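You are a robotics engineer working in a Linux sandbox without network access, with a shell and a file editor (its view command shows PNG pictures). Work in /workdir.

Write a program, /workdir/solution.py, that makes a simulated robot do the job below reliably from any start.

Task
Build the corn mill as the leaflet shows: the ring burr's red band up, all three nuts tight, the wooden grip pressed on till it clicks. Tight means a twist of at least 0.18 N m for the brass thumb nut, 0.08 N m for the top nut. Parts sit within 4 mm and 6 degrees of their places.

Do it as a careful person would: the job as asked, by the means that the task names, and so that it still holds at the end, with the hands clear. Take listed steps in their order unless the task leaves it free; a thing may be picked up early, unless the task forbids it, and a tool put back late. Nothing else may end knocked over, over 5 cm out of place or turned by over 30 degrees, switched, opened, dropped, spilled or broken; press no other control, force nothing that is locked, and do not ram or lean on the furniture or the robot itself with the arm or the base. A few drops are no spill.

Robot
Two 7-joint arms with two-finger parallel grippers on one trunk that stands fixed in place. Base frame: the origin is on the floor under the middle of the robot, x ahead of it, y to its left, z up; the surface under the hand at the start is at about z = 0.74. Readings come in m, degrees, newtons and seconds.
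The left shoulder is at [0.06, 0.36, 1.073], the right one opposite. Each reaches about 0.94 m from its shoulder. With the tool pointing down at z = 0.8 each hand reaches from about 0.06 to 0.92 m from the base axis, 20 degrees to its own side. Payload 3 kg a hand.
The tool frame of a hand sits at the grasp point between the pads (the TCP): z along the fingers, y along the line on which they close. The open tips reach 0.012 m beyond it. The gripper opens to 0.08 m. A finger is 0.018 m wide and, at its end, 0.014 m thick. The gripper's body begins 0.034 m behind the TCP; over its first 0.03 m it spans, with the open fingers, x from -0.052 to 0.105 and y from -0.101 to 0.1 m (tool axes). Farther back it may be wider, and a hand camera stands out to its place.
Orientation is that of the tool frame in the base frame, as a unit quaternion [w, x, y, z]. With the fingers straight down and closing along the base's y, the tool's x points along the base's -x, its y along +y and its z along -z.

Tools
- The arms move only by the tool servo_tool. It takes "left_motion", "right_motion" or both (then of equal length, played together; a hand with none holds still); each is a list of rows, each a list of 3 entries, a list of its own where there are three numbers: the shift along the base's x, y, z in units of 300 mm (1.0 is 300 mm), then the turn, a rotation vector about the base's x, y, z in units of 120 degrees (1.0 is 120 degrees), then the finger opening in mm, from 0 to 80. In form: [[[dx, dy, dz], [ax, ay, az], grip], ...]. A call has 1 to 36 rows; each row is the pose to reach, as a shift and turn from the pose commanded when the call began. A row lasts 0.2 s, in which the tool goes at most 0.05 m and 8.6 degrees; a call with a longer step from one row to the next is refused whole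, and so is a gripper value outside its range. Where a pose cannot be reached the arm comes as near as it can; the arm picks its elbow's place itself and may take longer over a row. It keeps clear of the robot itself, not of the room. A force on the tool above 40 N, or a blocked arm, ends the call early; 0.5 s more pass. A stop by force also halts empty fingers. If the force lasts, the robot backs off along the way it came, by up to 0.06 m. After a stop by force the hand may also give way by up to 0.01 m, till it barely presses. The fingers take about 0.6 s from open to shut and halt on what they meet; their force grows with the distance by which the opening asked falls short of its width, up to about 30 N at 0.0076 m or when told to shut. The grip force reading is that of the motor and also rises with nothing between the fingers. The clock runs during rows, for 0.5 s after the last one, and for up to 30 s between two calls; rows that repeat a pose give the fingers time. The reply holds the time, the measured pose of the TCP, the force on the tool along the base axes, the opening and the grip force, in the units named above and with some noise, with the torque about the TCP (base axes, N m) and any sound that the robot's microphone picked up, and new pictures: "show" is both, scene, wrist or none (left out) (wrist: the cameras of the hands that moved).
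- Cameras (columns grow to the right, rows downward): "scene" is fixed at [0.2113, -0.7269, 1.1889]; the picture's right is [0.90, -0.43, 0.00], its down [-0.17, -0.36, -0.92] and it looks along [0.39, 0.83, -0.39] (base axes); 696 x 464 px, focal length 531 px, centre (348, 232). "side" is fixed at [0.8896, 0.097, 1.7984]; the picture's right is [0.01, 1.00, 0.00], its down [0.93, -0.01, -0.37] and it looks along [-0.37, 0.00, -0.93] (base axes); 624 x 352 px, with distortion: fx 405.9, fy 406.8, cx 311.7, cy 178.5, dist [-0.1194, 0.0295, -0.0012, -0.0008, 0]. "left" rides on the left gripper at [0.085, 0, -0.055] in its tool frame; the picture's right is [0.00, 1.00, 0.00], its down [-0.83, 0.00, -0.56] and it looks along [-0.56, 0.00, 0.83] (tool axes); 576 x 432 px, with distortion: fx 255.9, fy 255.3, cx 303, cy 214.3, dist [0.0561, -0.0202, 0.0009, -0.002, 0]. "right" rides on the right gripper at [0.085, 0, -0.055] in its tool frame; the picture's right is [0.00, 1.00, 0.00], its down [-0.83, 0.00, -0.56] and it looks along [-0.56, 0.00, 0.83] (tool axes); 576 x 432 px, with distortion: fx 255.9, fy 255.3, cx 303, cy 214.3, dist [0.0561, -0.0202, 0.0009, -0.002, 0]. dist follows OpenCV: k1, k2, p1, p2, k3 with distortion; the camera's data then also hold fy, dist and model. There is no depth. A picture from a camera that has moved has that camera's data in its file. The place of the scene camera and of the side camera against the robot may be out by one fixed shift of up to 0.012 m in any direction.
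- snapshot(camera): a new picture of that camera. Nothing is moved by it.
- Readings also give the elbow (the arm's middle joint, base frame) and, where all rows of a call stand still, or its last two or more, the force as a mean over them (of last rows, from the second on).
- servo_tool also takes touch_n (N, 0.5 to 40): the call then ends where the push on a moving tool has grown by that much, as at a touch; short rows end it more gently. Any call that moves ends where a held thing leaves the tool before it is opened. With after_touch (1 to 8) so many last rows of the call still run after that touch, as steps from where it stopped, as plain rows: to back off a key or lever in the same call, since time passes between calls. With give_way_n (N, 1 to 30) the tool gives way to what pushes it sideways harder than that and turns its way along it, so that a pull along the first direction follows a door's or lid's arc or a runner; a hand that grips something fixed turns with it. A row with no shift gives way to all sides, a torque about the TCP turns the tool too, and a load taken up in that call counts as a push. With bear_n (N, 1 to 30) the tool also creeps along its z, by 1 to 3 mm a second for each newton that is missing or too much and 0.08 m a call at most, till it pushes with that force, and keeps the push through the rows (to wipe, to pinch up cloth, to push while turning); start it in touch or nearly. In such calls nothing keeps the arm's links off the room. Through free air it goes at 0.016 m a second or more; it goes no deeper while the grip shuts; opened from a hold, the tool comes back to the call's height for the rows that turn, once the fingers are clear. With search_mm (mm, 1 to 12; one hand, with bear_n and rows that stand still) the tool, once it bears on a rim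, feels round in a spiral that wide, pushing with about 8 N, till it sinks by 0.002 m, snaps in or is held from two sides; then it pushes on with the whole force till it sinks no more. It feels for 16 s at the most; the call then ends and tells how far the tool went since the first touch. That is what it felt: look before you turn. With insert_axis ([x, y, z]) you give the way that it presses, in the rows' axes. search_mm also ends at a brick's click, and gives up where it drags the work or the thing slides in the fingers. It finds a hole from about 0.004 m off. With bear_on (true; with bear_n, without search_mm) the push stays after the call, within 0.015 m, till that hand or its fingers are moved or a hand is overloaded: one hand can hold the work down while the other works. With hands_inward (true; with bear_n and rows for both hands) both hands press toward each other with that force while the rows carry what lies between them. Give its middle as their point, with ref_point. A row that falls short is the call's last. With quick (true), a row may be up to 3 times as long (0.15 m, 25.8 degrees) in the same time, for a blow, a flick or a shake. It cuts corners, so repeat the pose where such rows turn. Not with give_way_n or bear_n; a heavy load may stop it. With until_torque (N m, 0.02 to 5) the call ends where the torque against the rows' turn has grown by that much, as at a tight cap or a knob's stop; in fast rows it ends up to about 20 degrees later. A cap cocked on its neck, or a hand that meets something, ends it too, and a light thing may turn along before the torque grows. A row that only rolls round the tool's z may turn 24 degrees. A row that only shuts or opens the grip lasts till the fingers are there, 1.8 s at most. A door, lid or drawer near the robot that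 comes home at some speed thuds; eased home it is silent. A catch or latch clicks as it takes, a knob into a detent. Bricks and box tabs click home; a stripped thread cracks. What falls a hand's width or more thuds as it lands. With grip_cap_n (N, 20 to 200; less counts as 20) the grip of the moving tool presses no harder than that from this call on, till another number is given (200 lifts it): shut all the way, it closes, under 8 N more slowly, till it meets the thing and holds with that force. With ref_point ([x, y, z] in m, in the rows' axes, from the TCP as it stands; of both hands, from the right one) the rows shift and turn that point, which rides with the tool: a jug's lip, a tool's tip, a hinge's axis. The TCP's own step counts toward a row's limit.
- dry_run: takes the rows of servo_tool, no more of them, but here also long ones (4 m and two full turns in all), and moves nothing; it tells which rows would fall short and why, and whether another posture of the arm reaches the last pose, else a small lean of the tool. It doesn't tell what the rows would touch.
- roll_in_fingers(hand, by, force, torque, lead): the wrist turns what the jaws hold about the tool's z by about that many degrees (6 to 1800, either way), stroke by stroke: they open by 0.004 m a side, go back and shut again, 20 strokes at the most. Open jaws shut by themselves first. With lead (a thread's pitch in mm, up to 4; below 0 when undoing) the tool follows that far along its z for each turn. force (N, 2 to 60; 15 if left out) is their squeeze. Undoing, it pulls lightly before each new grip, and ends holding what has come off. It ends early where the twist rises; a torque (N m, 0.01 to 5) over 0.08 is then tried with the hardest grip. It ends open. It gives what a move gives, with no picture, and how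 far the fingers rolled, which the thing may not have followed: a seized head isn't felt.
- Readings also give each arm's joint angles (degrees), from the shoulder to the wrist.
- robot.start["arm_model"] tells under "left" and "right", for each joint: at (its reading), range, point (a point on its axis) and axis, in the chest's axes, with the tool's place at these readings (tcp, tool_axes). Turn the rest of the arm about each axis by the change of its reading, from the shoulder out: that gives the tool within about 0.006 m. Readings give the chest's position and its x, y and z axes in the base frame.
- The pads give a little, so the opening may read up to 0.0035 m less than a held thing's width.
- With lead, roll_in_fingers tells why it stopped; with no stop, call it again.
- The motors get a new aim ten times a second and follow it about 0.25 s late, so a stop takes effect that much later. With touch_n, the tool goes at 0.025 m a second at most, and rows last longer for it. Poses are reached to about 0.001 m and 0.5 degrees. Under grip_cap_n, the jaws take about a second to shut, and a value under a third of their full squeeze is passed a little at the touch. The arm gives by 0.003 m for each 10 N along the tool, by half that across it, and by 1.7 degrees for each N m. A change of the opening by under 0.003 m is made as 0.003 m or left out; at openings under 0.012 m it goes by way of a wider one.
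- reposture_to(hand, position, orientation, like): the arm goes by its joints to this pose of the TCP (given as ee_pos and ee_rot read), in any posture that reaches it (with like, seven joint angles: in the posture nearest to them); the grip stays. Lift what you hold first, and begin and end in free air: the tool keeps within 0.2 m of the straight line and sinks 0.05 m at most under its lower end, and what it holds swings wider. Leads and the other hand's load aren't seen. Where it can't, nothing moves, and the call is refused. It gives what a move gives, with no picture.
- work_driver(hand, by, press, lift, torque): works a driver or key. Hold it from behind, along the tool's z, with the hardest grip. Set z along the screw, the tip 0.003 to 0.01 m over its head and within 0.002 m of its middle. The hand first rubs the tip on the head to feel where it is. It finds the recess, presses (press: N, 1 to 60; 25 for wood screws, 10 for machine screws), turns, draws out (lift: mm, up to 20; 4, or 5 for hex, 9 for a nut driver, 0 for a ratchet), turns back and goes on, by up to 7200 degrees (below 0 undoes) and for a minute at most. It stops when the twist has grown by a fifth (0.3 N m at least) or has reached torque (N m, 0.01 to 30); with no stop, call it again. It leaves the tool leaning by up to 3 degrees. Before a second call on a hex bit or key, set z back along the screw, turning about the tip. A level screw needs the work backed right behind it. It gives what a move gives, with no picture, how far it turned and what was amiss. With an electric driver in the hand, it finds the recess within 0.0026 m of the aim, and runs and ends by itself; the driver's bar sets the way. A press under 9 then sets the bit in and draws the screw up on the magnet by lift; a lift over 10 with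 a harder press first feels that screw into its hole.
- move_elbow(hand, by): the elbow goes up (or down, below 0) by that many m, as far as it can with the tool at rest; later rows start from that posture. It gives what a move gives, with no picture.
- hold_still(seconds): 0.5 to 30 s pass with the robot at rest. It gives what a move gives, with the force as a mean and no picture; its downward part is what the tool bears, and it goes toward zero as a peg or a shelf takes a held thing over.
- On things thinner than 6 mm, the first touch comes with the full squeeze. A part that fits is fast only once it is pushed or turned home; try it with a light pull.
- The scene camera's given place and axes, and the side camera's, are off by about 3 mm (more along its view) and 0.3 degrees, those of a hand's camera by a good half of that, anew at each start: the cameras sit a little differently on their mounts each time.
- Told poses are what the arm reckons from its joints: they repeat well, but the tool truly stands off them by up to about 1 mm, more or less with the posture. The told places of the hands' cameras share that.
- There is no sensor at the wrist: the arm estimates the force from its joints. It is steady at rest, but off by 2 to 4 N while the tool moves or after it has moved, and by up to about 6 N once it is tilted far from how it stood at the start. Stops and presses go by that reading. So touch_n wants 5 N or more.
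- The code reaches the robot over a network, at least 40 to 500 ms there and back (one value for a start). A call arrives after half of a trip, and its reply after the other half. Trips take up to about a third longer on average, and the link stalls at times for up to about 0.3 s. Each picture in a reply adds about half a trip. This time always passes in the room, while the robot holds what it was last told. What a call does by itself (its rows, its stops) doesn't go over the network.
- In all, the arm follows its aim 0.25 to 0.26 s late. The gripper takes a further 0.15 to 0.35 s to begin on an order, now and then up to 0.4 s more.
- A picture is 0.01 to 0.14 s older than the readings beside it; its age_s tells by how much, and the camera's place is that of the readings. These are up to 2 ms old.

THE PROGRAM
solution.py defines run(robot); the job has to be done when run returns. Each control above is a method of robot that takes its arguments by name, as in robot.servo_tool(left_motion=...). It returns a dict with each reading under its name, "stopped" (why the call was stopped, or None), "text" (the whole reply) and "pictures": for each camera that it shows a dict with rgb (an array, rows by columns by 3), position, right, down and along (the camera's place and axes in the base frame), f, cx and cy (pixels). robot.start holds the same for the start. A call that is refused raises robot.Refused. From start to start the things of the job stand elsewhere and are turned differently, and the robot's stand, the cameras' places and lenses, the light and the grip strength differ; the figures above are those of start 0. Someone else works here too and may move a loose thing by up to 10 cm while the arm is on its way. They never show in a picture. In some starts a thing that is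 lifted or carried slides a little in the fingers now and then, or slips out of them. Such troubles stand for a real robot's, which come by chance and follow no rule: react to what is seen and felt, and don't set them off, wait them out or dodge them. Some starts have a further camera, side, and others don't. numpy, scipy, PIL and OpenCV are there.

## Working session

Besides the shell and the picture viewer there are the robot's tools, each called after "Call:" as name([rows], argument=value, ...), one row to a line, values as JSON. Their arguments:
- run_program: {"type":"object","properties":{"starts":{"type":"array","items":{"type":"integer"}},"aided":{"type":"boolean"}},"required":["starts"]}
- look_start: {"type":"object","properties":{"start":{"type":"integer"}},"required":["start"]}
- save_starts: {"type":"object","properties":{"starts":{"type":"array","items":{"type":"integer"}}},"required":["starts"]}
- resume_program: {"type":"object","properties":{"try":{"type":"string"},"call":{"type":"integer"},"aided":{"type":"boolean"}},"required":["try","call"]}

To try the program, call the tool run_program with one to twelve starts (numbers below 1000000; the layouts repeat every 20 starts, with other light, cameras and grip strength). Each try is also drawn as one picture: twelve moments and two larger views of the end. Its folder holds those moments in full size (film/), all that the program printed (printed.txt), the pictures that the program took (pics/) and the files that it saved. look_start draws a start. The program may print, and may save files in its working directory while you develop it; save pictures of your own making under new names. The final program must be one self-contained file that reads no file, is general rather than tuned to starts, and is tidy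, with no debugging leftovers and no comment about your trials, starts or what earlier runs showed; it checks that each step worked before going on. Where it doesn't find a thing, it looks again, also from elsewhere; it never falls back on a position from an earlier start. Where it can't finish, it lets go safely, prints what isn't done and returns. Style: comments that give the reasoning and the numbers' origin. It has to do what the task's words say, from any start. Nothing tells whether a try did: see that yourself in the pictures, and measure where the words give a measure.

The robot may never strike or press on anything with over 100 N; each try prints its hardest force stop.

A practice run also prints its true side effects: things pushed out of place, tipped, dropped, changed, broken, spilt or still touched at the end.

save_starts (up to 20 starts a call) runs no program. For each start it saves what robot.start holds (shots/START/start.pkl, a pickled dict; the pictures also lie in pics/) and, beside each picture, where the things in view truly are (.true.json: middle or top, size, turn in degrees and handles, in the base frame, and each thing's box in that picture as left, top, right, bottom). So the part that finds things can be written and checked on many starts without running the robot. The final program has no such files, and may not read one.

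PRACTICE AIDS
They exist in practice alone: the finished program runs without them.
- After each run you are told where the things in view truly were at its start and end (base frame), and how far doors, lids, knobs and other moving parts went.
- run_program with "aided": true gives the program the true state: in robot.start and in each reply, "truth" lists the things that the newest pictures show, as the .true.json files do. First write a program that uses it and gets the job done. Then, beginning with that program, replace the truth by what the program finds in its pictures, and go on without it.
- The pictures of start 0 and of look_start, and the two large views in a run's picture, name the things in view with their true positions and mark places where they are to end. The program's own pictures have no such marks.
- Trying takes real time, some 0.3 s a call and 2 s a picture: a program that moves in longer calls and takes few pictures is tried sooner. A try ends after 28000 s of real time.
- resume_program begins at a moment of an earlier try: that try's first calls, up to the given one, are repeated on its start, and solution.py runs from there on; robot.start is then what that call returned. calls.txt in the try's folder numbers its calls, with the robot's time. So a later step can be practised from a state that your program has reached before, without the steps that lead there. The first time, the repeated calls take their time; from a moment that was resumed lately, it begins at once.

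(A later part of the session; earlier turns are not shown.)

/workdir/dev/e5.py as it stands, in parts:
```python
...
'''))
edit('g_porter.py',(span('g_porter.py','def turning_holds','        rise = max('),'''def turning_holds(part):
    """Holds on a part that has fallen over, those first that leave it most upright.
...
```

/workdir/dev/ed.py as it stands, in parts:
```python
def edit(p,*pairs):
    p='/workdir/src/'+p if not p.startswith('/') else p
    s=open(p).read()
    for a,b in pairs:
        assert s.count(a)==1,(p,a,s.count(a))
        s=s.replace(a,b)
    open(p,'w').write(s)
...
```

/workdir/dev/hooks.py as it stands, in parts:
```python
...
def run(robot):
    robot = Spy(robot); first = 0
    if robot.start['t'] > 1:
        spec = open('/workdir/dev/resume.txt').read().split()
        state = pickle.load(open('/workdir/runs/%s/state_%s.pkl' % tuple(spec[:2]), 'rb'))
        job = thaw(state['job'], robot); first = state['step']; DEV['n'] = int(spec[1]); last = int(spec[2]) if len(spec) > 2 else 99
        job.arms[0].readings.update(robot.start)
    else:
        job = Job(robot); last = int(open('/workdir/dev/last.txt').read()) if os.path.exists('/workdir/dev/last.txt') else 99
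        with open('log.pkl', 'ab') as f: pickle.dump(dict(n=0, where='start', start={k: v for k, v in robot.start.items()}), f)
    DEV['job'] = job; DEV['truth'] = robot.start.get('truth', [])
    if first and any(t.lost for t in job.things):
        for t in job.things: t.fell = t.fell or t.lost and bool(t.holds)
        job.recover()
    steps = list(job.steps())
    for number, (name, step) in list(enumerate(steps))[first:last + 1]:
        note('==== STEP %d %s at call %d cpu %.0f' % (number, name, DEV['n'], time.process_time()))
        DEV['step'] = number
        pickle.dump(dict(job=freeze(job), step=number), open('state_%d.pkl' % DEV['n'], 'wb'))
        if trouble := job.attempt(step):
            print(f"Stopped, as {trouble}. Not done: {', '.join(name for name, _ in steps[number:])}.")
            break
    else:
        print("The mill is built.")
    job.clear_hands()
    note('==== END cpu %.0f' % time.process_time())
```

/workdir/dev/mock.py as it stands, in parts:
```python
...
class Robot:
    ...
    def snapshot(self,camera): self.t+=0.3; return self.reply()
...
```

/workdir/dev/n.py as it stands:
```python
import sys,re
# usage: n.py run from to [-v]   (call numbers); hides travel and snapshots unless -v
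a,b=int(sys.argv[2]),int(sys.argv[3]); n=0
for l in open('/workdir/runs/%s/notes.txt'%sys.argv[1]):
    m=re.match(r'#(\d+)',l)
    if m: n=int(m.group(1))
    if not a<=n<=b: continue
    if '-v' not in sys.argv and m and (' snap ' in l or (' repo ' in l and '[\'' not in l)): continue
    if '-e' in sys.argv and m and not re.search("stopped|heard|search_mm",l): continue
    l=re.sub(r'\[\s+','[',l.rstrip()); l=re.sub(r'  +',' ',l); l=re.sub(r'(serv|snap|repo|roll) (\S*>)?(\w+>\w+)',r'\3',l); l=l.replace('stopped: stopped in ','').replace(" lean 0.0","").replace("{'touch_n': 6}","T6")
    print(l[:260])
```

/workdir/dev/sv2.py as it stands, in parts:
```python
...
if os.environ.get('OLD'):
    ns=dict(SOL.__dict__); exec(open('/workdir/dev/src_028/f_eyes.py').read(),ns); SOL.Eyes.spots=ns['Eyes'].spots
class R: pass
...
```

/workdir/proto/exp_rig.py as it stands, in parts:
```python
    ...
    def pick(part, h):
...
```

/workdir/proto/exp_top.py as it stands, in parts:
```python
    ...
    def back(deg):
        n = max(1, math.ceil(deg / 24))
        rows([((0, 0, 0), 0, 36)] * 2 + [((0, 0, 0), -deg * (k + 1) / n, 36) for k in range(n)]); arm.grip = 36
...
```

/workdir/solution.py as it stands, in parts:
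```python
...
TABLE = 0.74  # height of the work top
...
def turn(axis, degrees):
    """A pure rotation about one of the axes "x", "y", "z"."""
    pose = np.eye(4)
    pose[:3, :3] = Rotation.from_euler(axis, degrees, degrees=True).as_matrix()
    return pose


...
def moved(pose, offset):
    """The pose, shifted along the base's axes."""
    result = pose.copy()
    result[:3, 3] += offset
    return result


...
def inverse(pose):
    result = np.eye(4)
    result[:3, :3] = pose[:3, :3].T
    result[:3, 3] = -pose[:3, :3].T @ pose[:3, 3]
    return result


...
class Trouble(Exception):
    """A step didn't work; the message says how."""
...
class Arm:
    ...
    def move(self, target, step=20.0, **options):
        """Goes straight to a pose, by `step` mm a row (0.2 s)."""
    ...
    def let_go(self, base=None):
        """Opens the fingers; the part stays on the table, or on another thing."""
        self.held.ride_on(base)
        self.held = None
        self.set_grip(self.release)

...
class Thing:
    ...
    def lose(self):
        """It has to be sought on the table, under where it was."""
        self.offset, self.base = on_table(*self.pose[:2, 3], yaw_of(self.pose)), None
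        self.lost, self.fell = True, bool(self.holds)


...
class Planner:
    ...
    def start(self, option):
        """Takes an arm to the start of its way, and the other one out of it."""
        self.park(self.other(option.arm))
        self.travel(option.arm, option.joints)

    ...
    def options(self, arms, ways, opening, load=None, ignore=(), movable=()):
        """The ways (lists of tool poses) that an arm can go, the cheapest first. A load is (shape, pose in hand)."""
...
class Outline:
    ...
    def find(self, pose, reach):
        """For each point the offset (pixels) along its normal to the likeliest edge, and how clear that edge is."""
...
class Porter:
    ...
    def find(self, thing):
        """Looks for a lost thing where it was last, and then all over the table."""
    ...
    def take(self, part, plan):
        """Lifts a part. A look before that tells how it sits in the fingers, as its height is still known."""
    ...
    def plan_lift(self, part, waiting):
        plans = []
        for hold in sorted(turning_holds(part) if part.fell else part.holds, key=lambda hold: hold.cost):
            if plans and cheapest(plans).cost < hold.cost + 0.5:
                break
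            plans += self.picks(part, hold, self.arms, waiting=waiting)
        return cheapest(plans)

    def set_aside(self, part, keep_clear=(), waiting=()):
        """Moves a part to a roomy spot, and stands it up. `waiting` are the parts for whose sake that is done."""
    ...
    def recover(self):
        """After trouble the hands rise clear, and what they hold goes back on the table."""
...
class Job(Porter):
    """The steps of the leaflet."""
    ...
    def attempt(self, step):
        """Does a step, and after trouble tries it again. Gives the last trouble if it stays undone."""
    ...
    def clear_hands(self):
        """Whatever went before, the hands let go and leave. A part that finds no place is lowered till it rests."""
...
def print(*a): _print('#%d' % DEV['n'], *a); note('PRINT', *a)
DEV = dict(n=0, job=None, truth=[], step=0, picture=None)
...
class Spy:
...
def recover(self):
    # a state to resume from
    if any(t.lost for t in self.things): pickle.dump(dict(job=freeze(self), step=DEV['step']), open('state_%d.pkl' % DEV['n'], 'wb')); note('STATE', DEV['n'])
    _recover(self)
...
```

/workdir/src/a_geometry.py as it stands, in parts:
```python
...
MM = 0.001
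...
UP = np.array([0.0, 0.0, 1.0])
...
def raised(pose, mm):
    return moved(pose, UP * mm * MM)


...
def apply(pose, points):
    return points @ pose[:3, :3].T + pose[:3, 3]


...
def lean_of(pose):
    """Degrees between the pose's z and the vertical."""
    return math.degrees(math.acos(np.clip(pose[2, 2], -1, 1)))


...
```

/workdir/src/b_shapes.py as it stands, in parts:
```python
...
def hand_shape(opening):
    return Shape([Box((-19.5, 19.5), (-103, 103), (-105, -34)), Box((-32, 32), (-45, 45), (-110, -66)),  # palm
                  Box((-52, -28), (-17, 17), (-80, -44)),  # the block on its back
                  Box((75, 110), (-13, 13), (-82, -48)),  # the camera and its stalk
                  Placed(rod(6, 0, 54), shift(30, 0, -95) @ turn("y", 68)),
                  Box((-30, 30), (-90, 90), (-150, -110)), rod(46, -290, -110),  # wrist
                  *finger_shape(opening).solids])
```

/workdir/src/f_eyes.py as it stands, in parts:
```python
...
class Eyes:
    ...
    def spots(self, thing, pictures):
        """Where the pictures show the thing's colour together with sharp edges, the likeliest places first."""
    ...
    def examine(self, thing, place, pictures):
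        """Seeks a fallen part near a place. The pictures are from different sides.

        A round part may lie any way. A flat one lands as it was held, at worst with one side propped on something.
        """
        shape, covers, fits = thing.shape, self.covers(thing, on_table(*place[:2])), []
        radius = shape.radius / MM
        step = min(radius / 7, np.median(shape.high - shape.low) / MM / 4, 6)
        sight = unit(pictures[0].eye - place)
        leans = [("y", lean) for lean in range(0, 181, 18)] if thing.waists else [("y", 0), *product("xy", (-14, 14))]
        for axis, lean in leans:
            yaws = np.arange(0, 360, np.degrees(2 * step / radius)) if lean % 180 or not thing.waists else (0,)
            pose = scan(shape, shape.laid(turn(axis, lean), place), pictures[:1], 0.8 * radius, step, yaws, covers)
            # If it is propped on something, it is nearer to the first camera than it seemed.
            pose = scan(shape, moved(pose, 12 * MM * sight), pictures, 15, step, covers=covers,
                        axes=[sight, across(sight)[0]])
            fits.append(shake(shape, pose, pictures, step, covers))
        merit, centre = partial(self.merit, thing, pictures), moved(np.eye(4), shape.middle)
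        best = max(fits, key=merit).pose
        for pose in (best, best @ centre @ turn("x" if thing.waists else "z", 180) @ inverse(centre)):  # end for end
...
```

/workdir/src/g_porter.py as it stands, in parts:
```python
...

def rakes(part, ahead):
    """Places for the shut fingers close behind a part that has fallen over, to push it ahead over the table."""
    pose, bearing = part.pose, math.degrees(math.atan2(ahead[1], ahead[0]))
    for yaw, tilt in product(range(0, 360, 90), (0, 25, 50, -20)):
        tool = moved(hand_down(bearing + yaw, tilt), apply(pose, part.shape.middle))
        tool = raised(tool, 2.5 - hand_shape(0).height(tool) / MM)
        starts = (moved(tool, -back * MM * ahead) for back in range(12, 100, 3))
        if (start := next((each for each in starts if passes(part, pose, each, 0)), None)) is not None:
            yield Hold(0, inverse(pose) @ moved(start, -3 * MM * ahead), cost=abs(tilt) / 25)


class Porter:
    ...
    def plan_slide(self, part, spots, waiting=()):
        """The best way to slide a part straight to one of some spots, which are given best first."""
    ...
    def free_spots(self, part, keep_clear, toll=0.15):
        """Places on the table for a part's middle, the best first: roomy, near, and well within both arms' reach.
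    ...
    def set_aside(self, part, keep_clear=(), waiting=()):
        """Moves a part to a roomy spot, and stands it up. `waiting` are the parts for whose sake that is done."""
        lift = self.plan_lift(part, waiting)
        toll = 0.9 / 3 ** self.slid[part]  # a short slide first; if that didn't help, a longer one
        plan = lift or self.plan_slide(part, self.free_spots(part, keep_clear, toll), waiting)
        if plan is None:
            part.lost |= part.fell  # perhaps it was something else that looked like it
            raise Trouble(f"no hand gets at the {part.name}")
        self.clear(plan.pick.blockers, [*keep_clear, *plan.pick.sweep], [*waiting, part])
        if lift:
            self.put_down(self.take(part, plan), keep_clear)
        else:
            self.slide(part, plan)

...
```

Call:
run_program(starts=[370,371,372,373], aided=true)

```text
start 370: the program ran to its end; ended at 1712 s after 802 calls; force stops 1, the hardest at 40 N; side effects: none; picture: runs/036_start370/film.png
truly, at the start (base frame, m): mill body middle [0.417, -0.025, 0.82], turned 116.0 degrees; meal drawer middle [0.302, 0.19, 0.758], turned -92.0 degrees; spindle middle [0.513, 0.154, 0.818], turned -76.0 degrees; cone burr middle [0.469, 0.368, 0.754], turned -165.0 degrees; ring burr middle [0.574, 0.271, 0.754], turned 4.0 degrees; copper hopper middle [0.306, 0.328, 0.765], turned 74.0 degrees; bridge middle [0.553, -0.379, 0.746], turned 18.0 degrees; spacer middle [0.507, -0.246, 0.75], turned 84.0 degrees; crank middle [0.548, -0.255, 0.751], turned -90.0 degrees; brass thumb nut middle [0.248, -0.02, 0.747], turned -97.0 degrees; brass thumb nut middle [0.413, -0.199, 0.747], turned -179.0 degrees; top nut middle [0.287, -0.287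, 0.75], turned 78.0 degrees; wooden grip middle [0.333, -0.21, 0.756], turned 129.0 degrees; mill leaflet middle [0.742, -0.109, 0.873], turned -90.0 degrees; peg block middle [0.513, 0.154, 0.75], turned -76.0 degrees
truly, at the end (base frame, m): mill body middle [0.416, -0.026, 0.82], turned 116.0 degrees; meal drawer middle [0.418, -0.025, 0.772], turned 116.0 degrees; spindle middle [0.396, -0.035, 0.862], turned -134.0 degrees; cone burr middle [0.396, -0.035, 0.823], turned -21.0 degrees; ring burr middle [0.395, -0.035, 0.821], turned -149.0 degrees; copper hopper middle [0.395, -0.034, 0.852], turned 64.0 degrees; bridge middle [0.397, -0.035, 0.884], turned 116.0 degrees; spacer middle [0.396, -0.035, 0.9], turned 122.0 degrees; crank middle [0.378, 0.001, 0.919], turned 117.0 degrees; brass thumb nut middle [0.368, 0.022, 0.897], turned -134.0 degrees; brass thumb nut middle [0.424, -0.093, 0.897], turned 39.0 degrees; top nut middle [0.396, -0.035, 0.931], turned 100.0 degrees; wooden grip middle [0.36, 0.036, 0.932], turned 156.0 degrees
#58 FORCED drawer from 191 mm, now [(0, 18)]
#59 Trouble: the drawer slipped out of the fingers.
#157 Trouble: the left arm was stopped: stopped in row 1 (left hand): the force on the tool passed its limit at 40 N (the readings are from after the stop); the commanded pose is now the measured one.
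#261 FORCED bridge from 130 mm, now [(0, 6)]
#262 Trouble: the bridge slipped out of the fingers.
#469 FORCED crank from 137 mm, now [(0, 11)]
#470 Trouble: the crank slipped out of the fingers.
#800 The mill is built.

start 371: the program ran to its end; ended at 1955 s after 855 calls; force stops 0; side effects: none; picture: runs/036_start371/film.png
truly, at the start (base frame, m): mill body middle [0.491, -0.052, 0.82], turned -103.0 degrees; meal drawer middle [0.273, 0.079, 0.758], turned 140.0 degrees; spindle middle [0.448, 0.144, 0.818], turned -109.0 degrees; cone burr middle [0.705, 0.122, 0.754], turned -143.0 degrees; ring burr middle [0.475, 0.254, 0.754], turned 152.0 degrees; copper hopper middle [0.359, 0.285, 0.765], turned -108.0 degrees; bridge middle [0.491, -0.332, 0.746], turned -53.0 degrees; spacer middle [0.379, -0.198, 0.75], turned 70.0 degrees; crank middle [0.272, -0.136, 0.751], turned -5.0 degrees; brass thumb nut middle [0.302, -0.199, 0.747], turned -6.0 degrees; brass thumb nut middle [0.309, -0.382, 0.747], turned -84.0 degrees; top nut middle [0.391, -0.311, 0.75], turned -176.0 degrees; wooden grip middle [0.305, -0.439, 0.756], turned 155.0 degrees; mill leaflet middle [0.753, -0.156, 0.873], turned -87.0 degrees; peg block middle [0.448, 0.144, 0.75], turned -109.0 degrees
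truly, at the end (base frame, m): mill body middle [0.49, -0.052, 0.82], turned -103.0 degrees; meal drawer middle [0.487, -0.052, 0.772], turned -103.0 degrees; spindle middle [0.511, -0.058, 0.862], turned -175.0 degrees; cone burr middle [0.512, -0.058, 0.823], turned -60.0 degrees; ring burr middle [0.512, -0.057, 0.821], turned -176.0 degrees; copper hopper middle [0.511, -0.058, 0.852], turned -60.0 degrees; bridge middle [0.511, -0.058, 0.884], turned -104.0 degrees; spacer middle [0.511, -0.059, 0.9], turned -20.0 degrees; crank middle [0.502, -0.098, 0.919], turned -103.0 degrees; brass thumb nut middle [0.526, 0.005, 0.897], turned -160.0 degrees; brass thumb nut middle [0.497, -0.12, 0.897], turned 111.0 degrees; top nut middle [0.511, -0.059, 0.931], turned 176.0 degrees; wooden grip middle [0.493, -0.136, 0.932], turned 70.0 degrees; mustard powder tin middle [0.338, 0.87, 0.749], turned -90.0 degrees
#34 FORCED drawer from 109 mm, now [(0, 18)]
#35 Trouble: the drawer slipped out of the fingers.
#220 FORCED bridge from 208 mm, now [(0, 6)]
#221 Trouble: the bridge slipped out of the fingers.
#431 FORCED crank from 155 mm, now [(0, 11)]
#432 Trouble: the crank slipped out of the fingers.
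#462 Trouble: the crank isn't where it was.
#482 Trouble: the crank slipped out of the fingers.
#851 The mill is built.

start 372: the program ran to its end; ended at 1894 s after 837 calls; force stops 0; side effects: none; picture: runs/036_start372/film.png
truly, at the start (base frame, m): mill body middle [0.501, -0.036, 0.82], turned -91.0 degrees; meal drawer middle [0.391, 0.174, 0.758], turned 159.0 degrees; spindle middle [0.582, 0.152, 0.818], turned -71.0 degrees; cone burr middle [0.666, -0.131, 0.754], turned -53.0 degrees; ring burr middle [0.634, 0.296, 0.754], turned 62.0 degrees; copper hopper middle [0.411, 0.373, 0.765], turned 141.0 degrees; bridge middle [0.588, -0.421, 0.746], turned -159.0 degrees; spacer middle [0.565, 0.087, 0.75], turned -96.0 degrees; crank middle [0.666, -0.281, 0.751], turned -92.0 degrees; brass thumb nut middle [0.373, 0.069, 0.747], turned -74.0 degrees; brass thumb nut middle [0.356, -0.284, 0.747], turned -163.0 degrees; top nut middle [0.385, -0.237, 0.75], turned 87.0 degrees; wooden grip middle [0.676, -0.193, 0.756], turned 69.0 degrees; peg block middle [0.582, 0.152, 0.75], turned -71.0 degrees; mill leaflet middle [0.831, -0.109, 0.873], turned -96.0 degrees
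truly, at the end (base frame, m): mill body middle [0.5, -0.036, 0.82], turned -91.0 degrees; meal drawer middle [0.497, -0.037, 0.772], turned -91.0 degrees; spindle middle [0.522, -0.037, 0.862], turned -163.0 degrees; cone burr middle [0.522, -0.037, 0.823], turned 25.0 degrees; ring burr middle [0.523, -0.037, 0.821], turned 46.0 degrees; copper hopper middle [0.523, -0.036, 0.852], turned -158.0 degrees; bridge middle [0.522, -0.037, 0.884], turned -91.0 degrees; spacer middle [0.522, -0.038, 0.9], turned 170.0 degrees; crank middle [0.522, -0.078, 0.919], turned -91.0 degrees; brass thumb nut middle [0.523, 0.027, 0.897], turned 116.0 degrees; brass thumb nut middle [0.522, -0.101, 0.897], turned -161.0 degrees; top nut middle [0.522, -0.038, 0.931], turned 54.0 degrees; wooden grip middle [0.521, -0.117, 0.932], turned 156.0 degrees
#36 FORCED drawer from 113 mm, now [(0, 18)]
#37 Trouble: the drawer slipped out of the fingers.
#252 FORCED bridge from 107 mm, now [(0, 6)]
#253 Trouble: the bridge slipped out of the fingers.
#474 FORCED crank from 141 mm, now [(0, 11)]
#475 Trouble: the crank slipped out of the fingers.
#835 The mill is built.

start 373: the program ran to its end; ended at 1563 s after 612 calls; force stops 0; side effects: none; picture: runs/036_start373/film.png
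truly, at the start (base frame, m): mill body middle [0.529, -0.036, 0.82], turned -108.0 degrees; meal drawer middle [0.518, 0.176, 0.758], turned -68.0 degrees; spindle middle [0.682, 0.155, 0.818], turned -113.0 degrees; cone burr middle [0.7, 0.072, 0.754], turned -159.0 degrees; ring burr middle [0.738, 0.256, 0.754], turned -87.0 degrees; copper hopper middle [0.549, 0.311, 0.765], turned -73.0 degrees; bridge middle [0.71, -0.065, 0.746], turned 69.0 degrees; spacer middle [0.606, -0.185, 0.75], turned 77.0 degrees; crank middle [0.589, -0.309, 0.751], turned -117.0 degrees; brass thumb nut middle [0.415, -0.292, 0.747], turned -21.0 degrees; brass thumb nut middle [0.543, -0.185, 0.747], turned 136.0 degrees; top nut middle [0.457, -0.189, 0.75], turned -147.0 degrees; wooden grip middle [0.604, -0.407, 0.756], turned -65.0 degrees; peg block middle [0.682, 0.155, 0.75], turned -113.0 degrees
truly, at the end (base frame, m): mill body middle [0.529, -0.036, 0.82], turned -108.0 degrees; meal drawer middle [0.526, -0.036, 0.772], turned -108.0 degrees; spindle middle [0.55, -0.043, 0.862], turned -125.0 degrees; cone burr middle [0.55, -0.043, 0.822], turned -51.0 degrees; ring burr middle [0.55, -0.043, 0.821], turned 170.0 degrees; copper hopper middle [0.549, -0.042, 0.852], turned -178.0 degrees; bridge middle [0.549, -0.043, 0.884], turned 72.0 degrees; spacer middle [0.55, -0.043, 0.9], turned 74.0 degrees; crank middle [0.595, -0.189, 0.752], turned -169.0 degrees; brass thumb nut middle [0.57, 0.018, 0.897], turned 169.0 degrees; brass thumb nut middle [0.531, -0.104, 0.897], turned 153.0 degrees; top nut middle [0.457, -0.189, 0.75], turned -147.0 degrees; wooden grip middle [0.604, -0.407, 0.756], turned -65.0 degrees
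#41 FORCED drawer from 119 mm, now [(0, 18)]
#42 Trouble: the drawer slipped out of the fingers.
#274 FORCED bridge from 170 mm, now [(0, 6)]
#275 Trouble: the bridge slipped out of the fingers.
#489 FORCED crank from 184 mm, now [(90, 12)]
#490 Trouble: the crank slipped out of the fingers.
#524 Trouble: the crank isn't where it was.
#537 Trouble: the crank isn't where it was.
#550 Trouble: the crank isn't where it was.
#564 Trouble: the crank isn't where it was.
#577 Trouble: the crank isn't where it was.
#590 Trouble: the crank isn't where it was.
#608 Trouble: the crank isn't where it was.
#608 Stopped, as the crank isn't where it was. Not done: fit the crank, put the top nut on, tighten the top nut, point the crank along the bridge, put the grip on, press the grip home.
```

```bash
cd /workdir; cat > /tmp/e.py <<'EOF'
import sys; sys.path.insert(0,'/workdir/dev')
from ed import *
edit('f_eyes.py',
("A round part may lie any way. A flat one lands as it was held, at worst with one side propped on something.",
 "A round part may lie any way. A flat one lands as it was held, or propped on something, or on its edge."),
('''        leans = [("y", lean) for lean in range(0, 181, 18)] if thing.waists else [("y", 0), *product("xy", (-14, 14))]
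        for axis, lean in leans:
''','''        flat = [("y", -14), ("y", 14), *product("x", (-90, -14, 0, 14, 90))]
        for axis, lean in product("y", range(0, 181, 18)) if thing.waists else flat:
'''))
edit('g_porter.py',
('''def rakes(part, ahead):
    """Places for the shut fingers close behind a part that has fallen over, to push it ahead over the table."""
    pose, bearing = part.pose, math.degrees(math.atan2(ahead[1], ahead[0]))
''','''def rakes(part, ahead):
    """Places for the shut fingers close behind a part that has fallen over, to push it ahead over the table.

    A bar that stands on its edge is 20 mm high or more. Pushed near the top of its upper face, it tips back.
    """
    pose, bearing = part.pose, math.degrees(math.atan2(ahead[1], ahead[0]))
    height = 16.5 if not part.waists and ahead @ pose[:3, 2] < -0.9 else 2.5
'''),
("raised(tool, 2.5 - hand_shape(0).height(tool) / MM)","raised(tool, height - hand_shape(0).height(tool) / MM)"),
('''        plan = lift or self.plan_slide(part, self.free_spots(part, keep_clear, toll), waiting)
''','''        spots = self.free_spots(part, keep_clear, toll)
        if not part.waists and lean_of(part.pose) > 45:  # on its edge
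            spots.insert(0, apply(part.pose, part.shape.middle - 25 * MM * UP)[:2])
        plan = lift or self.plan_slide(part, spots, waiting)
'''))
EOF
python /tmp/e.py; dev/build.sh dev; echo "036_start373 490 14" > dev/resume.txt; ls runs/036_start373/state_49*; cd dev; python n.py 036_start370 146 160 | cut -c1-200
```

```text
2506 solution.py
runs/036_start373/state_490.pkl
#146 t282 surround>set_grip l p[700.1 -244.8 410.2] yaw -72 lean 0 F[-0.9 0.6 0.8] w35.6
 confirm cone burr [327.5 -246.0 0.3] yaw -116.8 ERR[-0.1 0.3 0.0] sup 0.67/169 (0.4s)
#152 t293 surround>advance l p[327.1 -245.6 58.5] yaw -117 lean 48 F[0.2 -1.6 0.5] w35.6 T6
 confirm cone burr [327.4 -246.0 0.3] yaw -116.8 ERR[-0.1 0.3 0.0] sup 0.59/197 (0.4s)
#155 t297 surround>advance l p[327.6 -246.2 34.3] yaw -117 lean 48 F[-1.5 0.8 1.3] w35.6 T6
#156 t298 pinch>surround l p[327.6 -246.1 30.2] yaw -117 lean 48 F[-2.1 0.3 2.7] w35.6
#157 t299 pinch>set_grip l p[327.7 -245.7 30.7] yaw -117 lean 48 F[-0.4 1.1 1.2] w19.1 ['stops so far: 1, the hardest at 40 N', 'stopped in row 1 (left hand): the force on the tool passed its limit at
PRINT Trouble: the left arm was row 1 (left hand): the force on the tool passed its limit at 40 N (the readings are from after the stop); the commanded pose is now the measured one.
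#158 t300 recover>set_grip l p[327.4 -246.3 30.9] yaw -117 lean 48 F[-0.6 1.5 0.6] w33.0 ['stops so far: 1, the hardest at 40 N']
#159 t309 recover>recover l p[327.9 -245.7 230.6] yaw -117 lean 48 F[0.5 0.4 0.6] w33.0 {'touch_n': 15} ['stops so far: 1, the hardest at 40 N']
 PLAN cone burr right hold 0 cost 1.4
#160 t314 surround>set_grip r p[-549.8 385.3 409.9] yaw -162 lean 0 F[0.5 0.6 1.0] w35.6 ['stops so far: 1, the hardest at 40 N']
```

Call:
resume_program(try="036_start373", call=490, aided=true)

```text
start 373: the program ran to its end; ended at 1406 s after 90 calls; force stops 1, the hardest at 40 N; side effects: none; picture: runs/037_start373/film.png
truly, at the start (base frame, m): mill body middle [0.529, -0.036, 0.82], turned -108.0 degrees; meal drawer middle [0.518, 0.176, 0.758], turned -68.0 degrees; spindle middle [0.682, 0.155, 0.818], turned -113.0 degrees; cone burr middle [0.7, 0.072, 0.754], turned -159.0 degrees; ring burr middle [0.738, 0.256, 0.754], turned -87.0 degrees; copper hopper middle [0.549, 0.311, 0.765], turned -73.0 degrees; bridge middle [0.71, -0.065, 0.746], turned 69.0 degrees; spacer middle [0.606, -0.185, 0.75], turned 77.0 degrees; crank middle [0.589, -0.309, 0.751], turned -117.0 degrees; brass thumb nut middle [0.415, -0.292, 0.747], turned -21.0 degrees; brass thumb nut middle [0.543, -0.185, 0.747], turned 136.0 degrees; top nut middle [0.457, -0.189, 0.75], turned -147.0 degrees; wooden grip middle [0.604, -0.407, 0.756], turned -65.0 degrees; peg block middle [0.682, 0.155, 0.75], turned -113.0 degrees
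truly, at the end (base frame, m): mill body middle [0.529, -0.036, 0.82], turned -108.0 degrees; meal drawer middle [0.526, -0.035, 0.772], turned -108.0 degrees; spindle middle [0.55, -0.045, 0.862], turned -124.0 degrees; cone burr middle [0.55, -0.044, 0.823], turned -51.0 degrees; ring burr middle [0.55, -0.043, 0.821], turned 170.0 degrees; copper hopper middle [0.549, -0.043, 0.852], turned -177.0 degrees; bridge middle [0.722, -0.059, 0.746], turned 58.0 degrees; spacer middle [0.55, -0.044, 0.847], turned 69.0 degrees; crank middle [0.537, -0.085, 0.918], turned -109.0 degrees; brass thumb nut middle [0.57, 0.018, 0.897], turned -66.0 degrees; brass thumb nut middle [0.531, -0.104, 0.897], turned 133.0 degrees; top nut middle [0.457, -0.189, 0.75], turned -147.0 degrees; wooden grip middle [0.604, -0.407, 0.756], turned -65.0 degrees
#578 The mill is built.
```

```bash
cd /workdir; grep "PRINT\|examine\|PLAN\|measure_load\|STEP\|confirm crank\|slide>" runs/037_start373/notes.txt | cut -c1-250 | sed 's/  */ /g'; grep -h "passed its limit" runs/0{23,24,25,27,28,29,3}*/notes.txt | grep "^#" | cut -c1-190 | sed 's/  */ /g'
```

```text
==== STEP 14 fit the crank at call 491 cpu 2
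 examine [ 618.9 -166.4 750.6] crank [ 95.0 103.2 -0.6] yaw -62.3 lean 0.0 ERR[-0.4 0.6 0.0] dyaw -0.1 trueyaw -170.0 fell False ['0.70/496', '0.56/495', '0.42/489', '0.70/495', '0.69/497', '0.56/496', '0.29/440', '0.70/496', '0.60/495', '0.
 PLAN crank right hold 4 cost 5.0
#517 t1304 serv stack>fetch>set_aside>slide>pinch>surround>set_grip r p[ 86.0 84.9 155.0] yaw 63 lean 10 F[-0.3 0.7 1.2] w0.0 ['stops so far: 1, the hardest at 40 N']
#518 t1306 repo stack>fetch>set_aside>slide>pinch>surround>start>travel>reposture r p[ 99.7 78.7 154.2] yaw 46 lean 20 F[-1.3 1.3 0.8] w0.0 q[ 5 20 11 121 22 45 61] ['stops so far: 1, the hardest at 40 N']
#519 t1308 repo stack>fetch>set_aside>slide>pinch>surround>start>travel>reposture r p[109.9 75.5 82.0] yaw 28 lean 30 F[-0.7 1.7 1.2] w0.0 q[-13 30 28 124 33 32 63] ['stops so far: 1, the hardest at 40 N']
#521 t1309 snap stack>fetch>set_aside>slide>pinch>surround>look r p[110.0 75.4 81.9] yaw 28 lean 30 F[-0.8 1.7 1.2] w0.0 ['taken']
 confirm crank [ 93.8 104.4 -0.6] yaw -62.4 lean 0.0 ERR[-1.7 1.8 0.0] dyaw -0.2 trueyaw -170.0 sup 0.78/225 (0.6s)
#522 t1312 serv stack>fetch>set_aside>slide>pinch>surround>advance r p[108.4 75.2 49.6] yaw 28 lean 30 F[-0.4 0.9 0.7] w0.0 {'touch_n': 6} ['stops so far: 1, the hardest at 40 N']
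#524 t1313 snap stack>fetch>set_aside>slide>pinch>surround>look r p[108.4 75.2 49.8] yaw 28 lean 30 F[-0.3 1.2 0.7] w0.0 ['taken']
 confirm crank [ 94.0 104.6 -0.6] yaw -62.4 lean 0.0 ERR[-1.4 2.0 0.0] dyaw -0.2 trueyaw -170.0 sup 0.72/255 (0.5s)
#525 t1315 serv stack>fetch>set_aside>slide>pinch>surround>advance r p[108.8 76.3 25.7] yaw 27 lean 30 F[-0.4 1.2 1.7] w0.0 {'touch_n': 6} ['stops so far: 1, the hardest at 40 N']
#526 t1316 serv stack>fetch>set_aside>slide>pinch>surround r p[109.2 76.4 25.6] yaw 28 lean 30 F[ 1.4 -1.5 12.6] w0.0 ['stops so far: 1, the hardest at 40 N']
#527 t1317 serv stack>fetch>set_aside>slide>pinch>set_grip r p[109.2 76.4 25.6] yaw 28 lean 30 F[ 1.3 -1.4 12.2] w0.0 ['stops so far: 1, the hardest at 40 N']
#529 t1322 serv stack>fetch>set_aside>slide>set_grip r p[191.6 103.3 25.5] yaw 28 lean 30 F[-4.0 0.2 11.3] w0.0 ['stops so far: 1, the hardest at 40 N']
#532 t1325 snap stack>fetch>set_aside>slide>look r p[193.3 103.3 81.6] yaw 28 lean 30 F[-0.3 1.3 0.6] w0.0 ['taken']
 confirm crank [177.5 131.1 -0.7] yaw -62.2 lean 0.0 ERR[-1.8 1.7 -0.1] dyaw 0.0 trueyaw -170.0 sup 0.79/224 (0.4s)
 PLAN crank right hold 1 cost 1.3
 confirm crank [178.5 130.5 -0.7] yaw -62.2 lean 0.0 ERR[-0.7 1.0 -0.1] dyaw -0.0 trueyaw -170.0 sup 0.77/224 (0.5s)
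 confirm crank [178.7 130.7 -0.7] yaw -62.2 lean 0.0 ERR[-0.5 1.2 -0.1] dyaw -0.0 trueyaw -170.0 sup 0.76/267 (0.4s)
 measure_load crank [ -0.1 1.1 217.7] yaw -0.5 lean 0.1 ERR[-0.2 -0.0 1.3] dyaw -0.0 trueyaw -108.0 sup 0.37/234 0.12/242 0.17/230 0.63/254 (1.0s)
PRINT The mill is built.
#218 t425 serv stack>fetch>set_aside>slide r p[249.4 136.2 24.4] yaw 98 lean 0 F[-1.3 2.3 0.1] w10.1 ['stops so far: 1, the hardest at 40 N', 'stopped in row 3 (right hand): the force on
#175 t321 repo stack>fetch>take>pinch>surround>start>travel>reposture l p[-47.5 14.5 205.4] yaw 91 lean 44 F[ 1.9 -3.3 0.5] w17.3 q[ 18 37 3 83 13 101 17] ['stops so far: 1, the har
#283 t573 serv stack>fetch>set_aside>slide r p[307.6 77.5 24.5] yaw -117 lean 0 F[-1.6 -0.7 0.3] w10.1 {'touch_n': 15} ['stops so far: 1, the hardest at 40 N', 'stopped in row 26 (right h
#157 t299 serv stack>fetch>take>pinch>set_grip l p[ 327.7 -245.7 30.7] yaw -117 lean 48 F[-0.4 1.1 1.2] w19.1 ['stops so far: 1, the hardest at 40 N', 'stopped in row 1 (left hand): thegrep: runs/024*/notes.txt: No such file or directory
grep: runs/029*/notes.txt: No such file or directory
```

```bash
cd /workdir; cat > dev/exp_edge.py <<'EOF'

def run(robot):
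    robot = Spy(robot); job = Job(robot); DEV['job'] = job
    with open('log.pkl', 'ab') as f: pickle.dump(dict(n=0, where='start', start={k: v for k, v in robot.start.items()}), f)
    job.attempt(job.find_all)
    rng = np.random.default_rng(1)
    for part in (job.crank, job.bridge):
        edges = 0
        for trial in range(4):
            def drop():
                job.find(part)
                plan = job.plan_lift(part, ())
                if plan is None or plan.pick.blockers: job.set_aside(part); plan = job.plan_lift(part, ())
                arm = job.take(part, plan)
                for spot in job.free_spots(part, ())[:12]:
                    tools = [moved(turn('z', yaw) @ turn('x', s * rng.uniform(70, 85)) @ inverse(part.offset), [*spot, TABLE]) for yaw in range(0, 360, 45) for s in (1, -1)]
                    tools = [raised(t, 4 - hand_shape(80).height(t) / MM) for t in tools]
                    if options := job.planner.options([arm], [[raised(t, 50), t] for t in tools], 40, (part.shape, part.offset)):
                        job.planner.start(options[0]); arm.move(options[0].way[-1], 10); break
                arm.let_go(); arm.move(raised(arm.pose, 120)); part.lose()
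                ts = []
                for cam in ('scene', arm.side):
                    ts += [t['tilt'] for t in robot.robot.snapshot(camera=cam).get('truth', []) if t['name'] == part.name]; DEV['n'] += 1
                print('DROPPED', part.name, ts); return ts
            def right():
                for _ in range(6):
                    job.find(part)
                    print('  found lean %.0f fell %s' % (lean_of(part.pose), part.fell))
                    if not part.fell: return
                    job.set_aside(part)
                raise Trouble('not righted')
            try: ts = drop()
            except Trouble as e: print('drop failed', e); job.recover(); break
            edges += any(80 < t < 100 for t in ts)
            if job.attempt(right) or edges == 2: break
    job.clear_hands()
EOF
cat dev/exp_edge.py >> solution.py
```

```text
(no output)
```

Call:
run_program(starts=[374,375], aided=true)

```text
start 374: the program crashed; ended at 323 s after 168 calls; force stops 1, the hardest at 40 N; side effects: none; picture: runs/038_start374/film.png
truly, at the start (base frame, m): mill body middle [0.43, 0.033, 0.82], turned -90.0 degrees; meal drawer middle [0.611, 0.332, 0.758], turned 95.0 degrees; spindle middle [0.492, 0.185, 0.818], turned -70.0 degrees; cone burr middle [0.246, -0.014, 0.754], turned -139.0 degrees; ring burr middle [0.444, 0.371, 0.754], turned -102.0 degrees; copper hopper middle [0.275, 0.424, 0.765], turned 83.0 degrees; bridge middle [0.588, -0.212, 0.746], turned 98.0 degrees; spacer middle [0.499, -0.185, 0.75], turned 40.0 degrees; crank middle [0.429, -0.185, 0.751], turned 103.0 degrees; brass thumb nut middle [0.569, -0.04, 0.747], turned 157.0 degrees; brass thumb nut middle [0.497, -0.301, 0.747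], turned -104.0 degrees; top nut middle [0.354, -0.163, 0.75], turned 56.0 degrees; wooden grip middle [0.362, -0.218, 0.756], turned 80.0 degrees; mill leaflet middle [0.741, -0.023, 0.873], turned -91.0 degrees; peg block middle [0.492, 0.185, 0.75], turned -70.0 degrees
truly, at the end (base frame, m): mill body middle [0.43, 0.033, 0.82], turned -90.0 degrees; meal drawer middle [0.609, 0.332, 0.758], turned 93.0 degrees; spindle middle [0.492, 0.185, 0.818], turned -70.0 degrees; cone burr middle [0.246, -0.014, 0.754], turned -139.0 degrees; ring burr middle [0.444, 0.371, 0.754], turned -102.0 degrees; copper hopper middle [0.275, 0.424, 0.765], turned 83.0 degrees; bridge middle [0.591, -0.223, 0.746], turned 98.0 degrees; spacer middle [0.499, -0.185, 0.75], turned 40.0 degrees; crank middle [0.586, 0.038, 0.751], turned 2.0 degrees; brass thumb nut middle [0.569, -0.04, 0.747], turned 157.0 degrees; brass thumb nut middle [0.497, -0.301, 0.747], turned -104.0 degrees; top nut middle [0.354, -0.163, 0.75], turned 56.0 degrees; wooden grip middle [0.362, -0.218, 0.756], turned 80.0 degrees; mill leaflet middle [0.741, -0.023, 0.873], turned -91.0 degrees
#38 DROPPED crank [74, 74]
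#103   found lean 0 fell False
#123 DROPPED crank [81, 81]
#152   found lean 0 fell False
#152 drop failed no hand gets at the crank
Traceback (most recent call last):
  File "solution.py", line 2538, in run
    try: ts = drop()
              ~~~~^^
  File "solution.py", line 2520, in drop
    arm = job.take(part, plan)
  File "solution.py", line 1810, in take
    arm = self.pinch(part, plan)
  File "solution.py", line 1798, in pinch
    arm = plan.pick.arm
          ^^^^^^^^^
AttributeError: 'NoneType' object has no attribute 'pick'

start 375: the program ran to its end; ended at 2198 s after 1095 calls; force stops 0; side effects: cm bridge was dropped, not set down; cm crank was dropped, not set down; picture: runs/038_start375/film.png
truly, at the start (base frame, m): mill body middle [0.529, 0.069, 0.82], turned -93.0 degrees; meal drawer middle [0.374, 0.249, 0.758], turned -88.0 degrees; spindle middle [0.505, 0.216, 0.818], turned -102.0 degrees; cone burr middle [0.767, 0.289, 0.754], turned -79.0 degrees; ring burr middle [0.674, 0.159, 0.754], turned 89.0 degrees; copper hopper middle [0.565, 0.371, 0.765], turned 114.0 degrees; bridge middle [0.579, -0.286, 0.746], turned -118.0 degrees; spacer middle [0.357, 0.132, 0.75], turned 31.0 degrees; crank middle [0.506, -0.114, 0.751], turned 143.0 degrees; brass thumb nut middle [0.375, -0.124, 0.747], turned 161.0 degrees; brass thumb nut middle [0.467, -0.219, 0.747], turned -87.0 degrees; top nut middle [0.37, 0.043, 0.75], turned -67.0 degrees; wooden grip middle [0.683, -0.163, 0.756], turned -142.0 degrees; peg block middle [0.505, 0.216, 0.75], turned -102.0 degrees
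truly, at the end (base frame, m): mill body middle [0.529, 0.069, 0.82], turned -93.0 degrees; meal drawer middle [0.374, 0.249, 0.758], turned -88.0 degrees; spindle middle [0.505, 0.216, 0.818], turned -102.0 degrees; cone burr middle [0.767, 0.289, 0.754], turned -79.0 degrees; ring burr middle [0.674, 0.159, 0.754], turned 89.0 degrees; copper hopper middle [0.565, 0.371, 0.765], turned 114.0 degrees; bridge middle [0.549, -0.377, 0.746], turned -70.0 degrees; spacer middle [0.357, 0.132, 0.75], turned 31.0 degrees; crank middle [0.53, -0.057, 0.751], turned -145.0 degrees; brass thumb nut middle [0.375, -0.124, 0.747], turned 161.0 degrees; brass thumb nut middle [0.467, -0.219, 0.747], turned -87.0 degrees; top nut middle [0.37, 0.043, 0.75], turned -67.0 degrees; wooden grip middle [0.683, -0.163, 0.756], turned -142.0 degrees
#36 DROPPED crank [72, 72]
#63   found lean 0 fell False
#87 DROPPED crank [85, 85]
#111   found lean 0 fell False
#111 drop failed no hand gets at the crank
#132 DROPPED bridge [79, 79]
#154   found lean 0 fell False
#175 DROPPED bridge [180, 180]
#196   found lean 0 fell False
#216 DROPPED bridge [107, 107]
#240   found lean 0 fell False
#260 DROPPED bridge [105, 105]
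#282   found lean 90 fell True
#316   found lean 90 fell True
#350   found lean 90 fell True
#385   found lean 90 fell True
#419   found lean 89 fell True
#453   found lean 90 fell True
#466 Trouble: not righted.
#489   found lean 90 fell True
#523   found lean 90 fell True
#557   found lean 90 fell True
#592   found lean 90 fell True
#626   found lean 91 fell True
#660   found lean 89 fell True
#673 Trouble: not righted.
#696   found lean 90 fell True
#730   found lean 90 fell True
#770   found lean 91 fell True
#805   found lean 90 fell True
#845   found lean 90 fell True
#879   found lean 91 fell True
#892 Trouble: not righted.
#915   found lean 91 fell True
#949   found lean 92 fell True
#983   found lean 89 fell True
#1018   found lean 91 fell True
#1059   found lean 89 fell True
#1093   found lean 0 fell False
```

```bash
cd /workdir/dev; python n.py 038_start375 282 352 | grep -v "view>\|repo" | cut -c1-200 | head -30; cat cover.py | head -40
```

```text
 examine [574.4 -386.3 746.0] bridge [457.8 38.0 11.1] yaw 47.9 lean 90.3 ERR[-0.1 -0.3 5.1]!! dyaw 0.5 truetilt 90 fell True ['0.34/755', '0.41/736', '0.73/604', '0.41/735', '0.37/693', '0.41/736', '
PRINT found lean 90 fell True
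 PLAN bridge right hold 15 cost 0.1
#283 t524 surround>set_grip r p[419.5 38.1 172.0] yaw 2 lean 10 F[1.5 0.5 0.4] w0.0
 confirm bridge [457.8 38.0 11.1] yaw 47.8 lean 90.3 ERR[-0.0 -0.3 5.1]!! dyaw 0.3 truetilt 90 sup 0.63/247 (0.2s)
#287 t529 surround>advance r p[433.7 60.2 56.6] yaw 48 lean 0 F[1.3 1.6 2.5] w0.0 T6
 confirm bridge [457.9 38.2 11.1] yaw 47.8 lean 90.3 ERR[-0.0 -0.2 5.1]!! dyaw 0.3 truetilt 90 sup 0.60/258 0.60/258 (0.3s)
#290 t532 surround>advance r p[433.6 60.3 32.3] yaw 47 lean 0 F[-0.8 1.9 2.0] w0.0 T6
#291 t533 pinch>surround r p[433.5 60.4 28.8] yaw 48 lean 0 F[0.4 2.3 0.9] w0.0
#292 t534 pinch>set_grip r p[433.5 60.4 28.9] yaw 48 lean 0 F[0.7 2.5 0.9] w0.0
#293 t535 set_aside>slide r p[451.8 43.5 28.4] yaw 48 lean 0 F[1.5 0.5 1.1] w0.0 {'touch_n': 15}
#294 t536 slide>set_grip r p[452.0 43.4 28.4] yaw 48 lean 0 F[1.5 0.9 1.2] w0.0
#295 t538 set_aside>slide r p[452.0 43.5 88.0] yaw 48 lean 0 F[1.8 2.2 0.6] w0.0
 search bridge LOST [476.1 21.2 0.0] yaw 47.8 ERR[10.2 -9.7 0.0]!! dyaw 0.3 truetilt 90
 search took 0s
 examine [555.7 -389.3 746.0] bridge [462.1 34.6 11.1] yaw -132.1 lean 90.3 ERR[0.6 -0.3 5.1]!! dyaw 0.5 truetilt 90 fell True ['0.39/726', '0.40/754', '0.75/605', '0.43/726', '0.43/729', '0.39/730', 
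PRINT found lean 90 fell True
 PLAN bridge right hold 15 cost 1.1
#317 t587 surround>set_grip r p[457.9 -10.8 172.0] yaw 92 lean 10 F[1.2 1.3 0.6] w0.0
 confirm bridge [462.3 34.5 11.1] yaw -132.1 lean 90.3 ERR[0.8 -0.5 5.1]!! dyaw 0.4 truetilt 90 sup 0.69/247 (0.2s)
#321 t592 surround>advance r p[486.6 12.6 56.6] yaw 48 lean 0 F[-0.6 1.3 2.5] w0.0 T6
 confirm bridge [461.9 34.2 11.1] yaw -132.1 lean 90.3 ERR[0.5 -0.7 5.1]!! dyaw 0.4 truetilt 90 sup 0.69/259 (0.2s)
#324 t595 surround>advance r p[486.8 12.3 32.0] yaw 48 lean 0 F[0.6 3.1 1.8] w0.0 T6
#325 t596 pinch>surround r p[486.5 12.0 28.5] yaw 47 lean 0 F[1.5 1.4 1.9] w0.0
#326 t597 pinch>set_grip r p[486.4 12.0 28.5] yaw 47 lean 0 F[1.8 1.4 1.9] w0.0
#327 t599 set_aside>slide r p[467.6 29.0 28.7] yaw 48 lean 0 F[0.6 0.4 0.5] w0.0 {'touch_n': 15}
#328 t600 slide>set_grip r p[467.5 28.9 28.7] yaw 48 lean 0 F[0.6 0.6 0.7] w0.0
#329 t601 set_aside>slide r p[467.8 28.2 88.6] yaw 48 lean 0 F[1.5 1.8 1.0] w0.0
 search bridge LOST [443.2 51.2 0.0] yaw -132.1 ERR[-10.2 8.9 0.0]!! dyaw 0.4 truetilt 90
 search took 0s
from top import *
import collections
ORDER=['drawer','spindle','cone burr','ring burr','hopper','bridge','thumb nut','spacer','crank','top nut','grip']
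def build(J,upto):
    b=J.mill; S={'drawer':(b,shift(0,-58,14)),'spindle':(b,shift(z=50)),'cone burr':(b,shift(z=68)),'ring burr':(b,shift(z=67)),'hopper':(b,shift(z=87)),'bridge':(b,shift(z=138)),'spacer':(b,shift(z=150)),'crank':(b,shift(z=170)),'top nut':(b,shift(z=180))}
    for t in J.things:
        if t.name in ORDER and ORDER.index(t.name)<ORDER.index(upto):
            t.base,t.offset=S[t.name] if t.name in S else (b,shift(64 if t is J.thumb_nuts[0] else -64,0,150))
def scatter(J,part,rng,r=0.1,margin=15):
    p0=part.pose
    for _ in range(500):
        a=rng.uniform(0,6.283); d=rng.uniform(0.03,r); T=spun(moved(p0,[d*np.cos(a),d*np.sin(a),0]),rng.uniform(-180,180),p0[:3,3]+[d*np.cos(a),d*np.sin(a),0])
        pts=apply(T,part.shape.outline)
        if J.planner.room(part.shape,T,[part])>margin*MM and (pts[:,:2]>J.eyes.table[0]+0.03).all() and apply(inverse(J.leaflet.pose),pts)[:,1].max()<0.12: part.pose=T; return
    part.pose=p0
def ok(J,part,holds):
    for h in holds:
        ways=[[raised(t,HOVER),raised(t,NEAR),t] for t in (part.pose@tw@h.tool for tw in part.turns)]
        if J.planner.options(J.arms,ways,h.width+14,ignore=[part],movable=J.movable(part)): return True
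    return False
def stats(name,sets,n=4,show=True):
    c=collections.Counter(); bad=[]
    for st in range(20):
        rng=np.random.default_rng(st)
        for k in range(n):
            J=world(st); build(J,name); part=next(t for t in J.things if t.name==name)
            if k: scatter(J,part,rng)
            lv=next((l for l,hs in sets.items() if ok(J,part,hs or part.holds)),'none'); c[lv]+=1
            if lv=='none': bad.append(draw(J,'%d.%d'%(st,k),name,300))
    print(name,dict(c),flush=True); return bad
if __name__=='__main__':
    bad=[]
    if sys.argv[1]=='a':
        bad+=stats('bridge',{'std':None,'mid':[hold(21.8,14,x=x) for x in(32,-32)],'end':[hold(21.8,14,x=x) for x in(68,-68)],'endtilt':[hold(21.8,16.5,x=x,tilt=t) for x in(68,-68) for t in(-20,25,50)],
          'press':[hold(16,24,x=x,yaw=90) for x in(0,50,-50)],'presstilt':[hold(16,26,x=x,yaw=90,tilt=t) for x in(0,50,-50) for t in(-20,25,50)]},8)
        bad+=stats('crank',{'std':None,'peg':[hold(6,23,x=78,yaw=y) for y in range(0,360,30)],'pegtilt':[hold(6,25.5,x=78,yaw=y,tilt=t) for y in range(0,360,30) for t in(-20,25,50)]},8)
        bad+=stats('drawer',{'std':None,'wall':[hold(4,30,x=x,y=50,yaw=y,tilt=t) for x in(-26,26) for y in(90,-90) for t in(0,25)],'end':[hold(4,30,y=96,yaw=y,tilt=t) for y in(0,180) for t in(0,25,-20)]},6)
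    else:
        for nm,w,z in(('top nut',25,19),('spacer',18,17),('grip',27,30),('thumb nut',25,17)):
            bad+=stats(nm,{'std':None,'t-20':[hold(w,z,tilt=-20)],'t25':[hold(w,z,tilt=25)],'t50':[hold(w,z,tilt=50)]},5)
```

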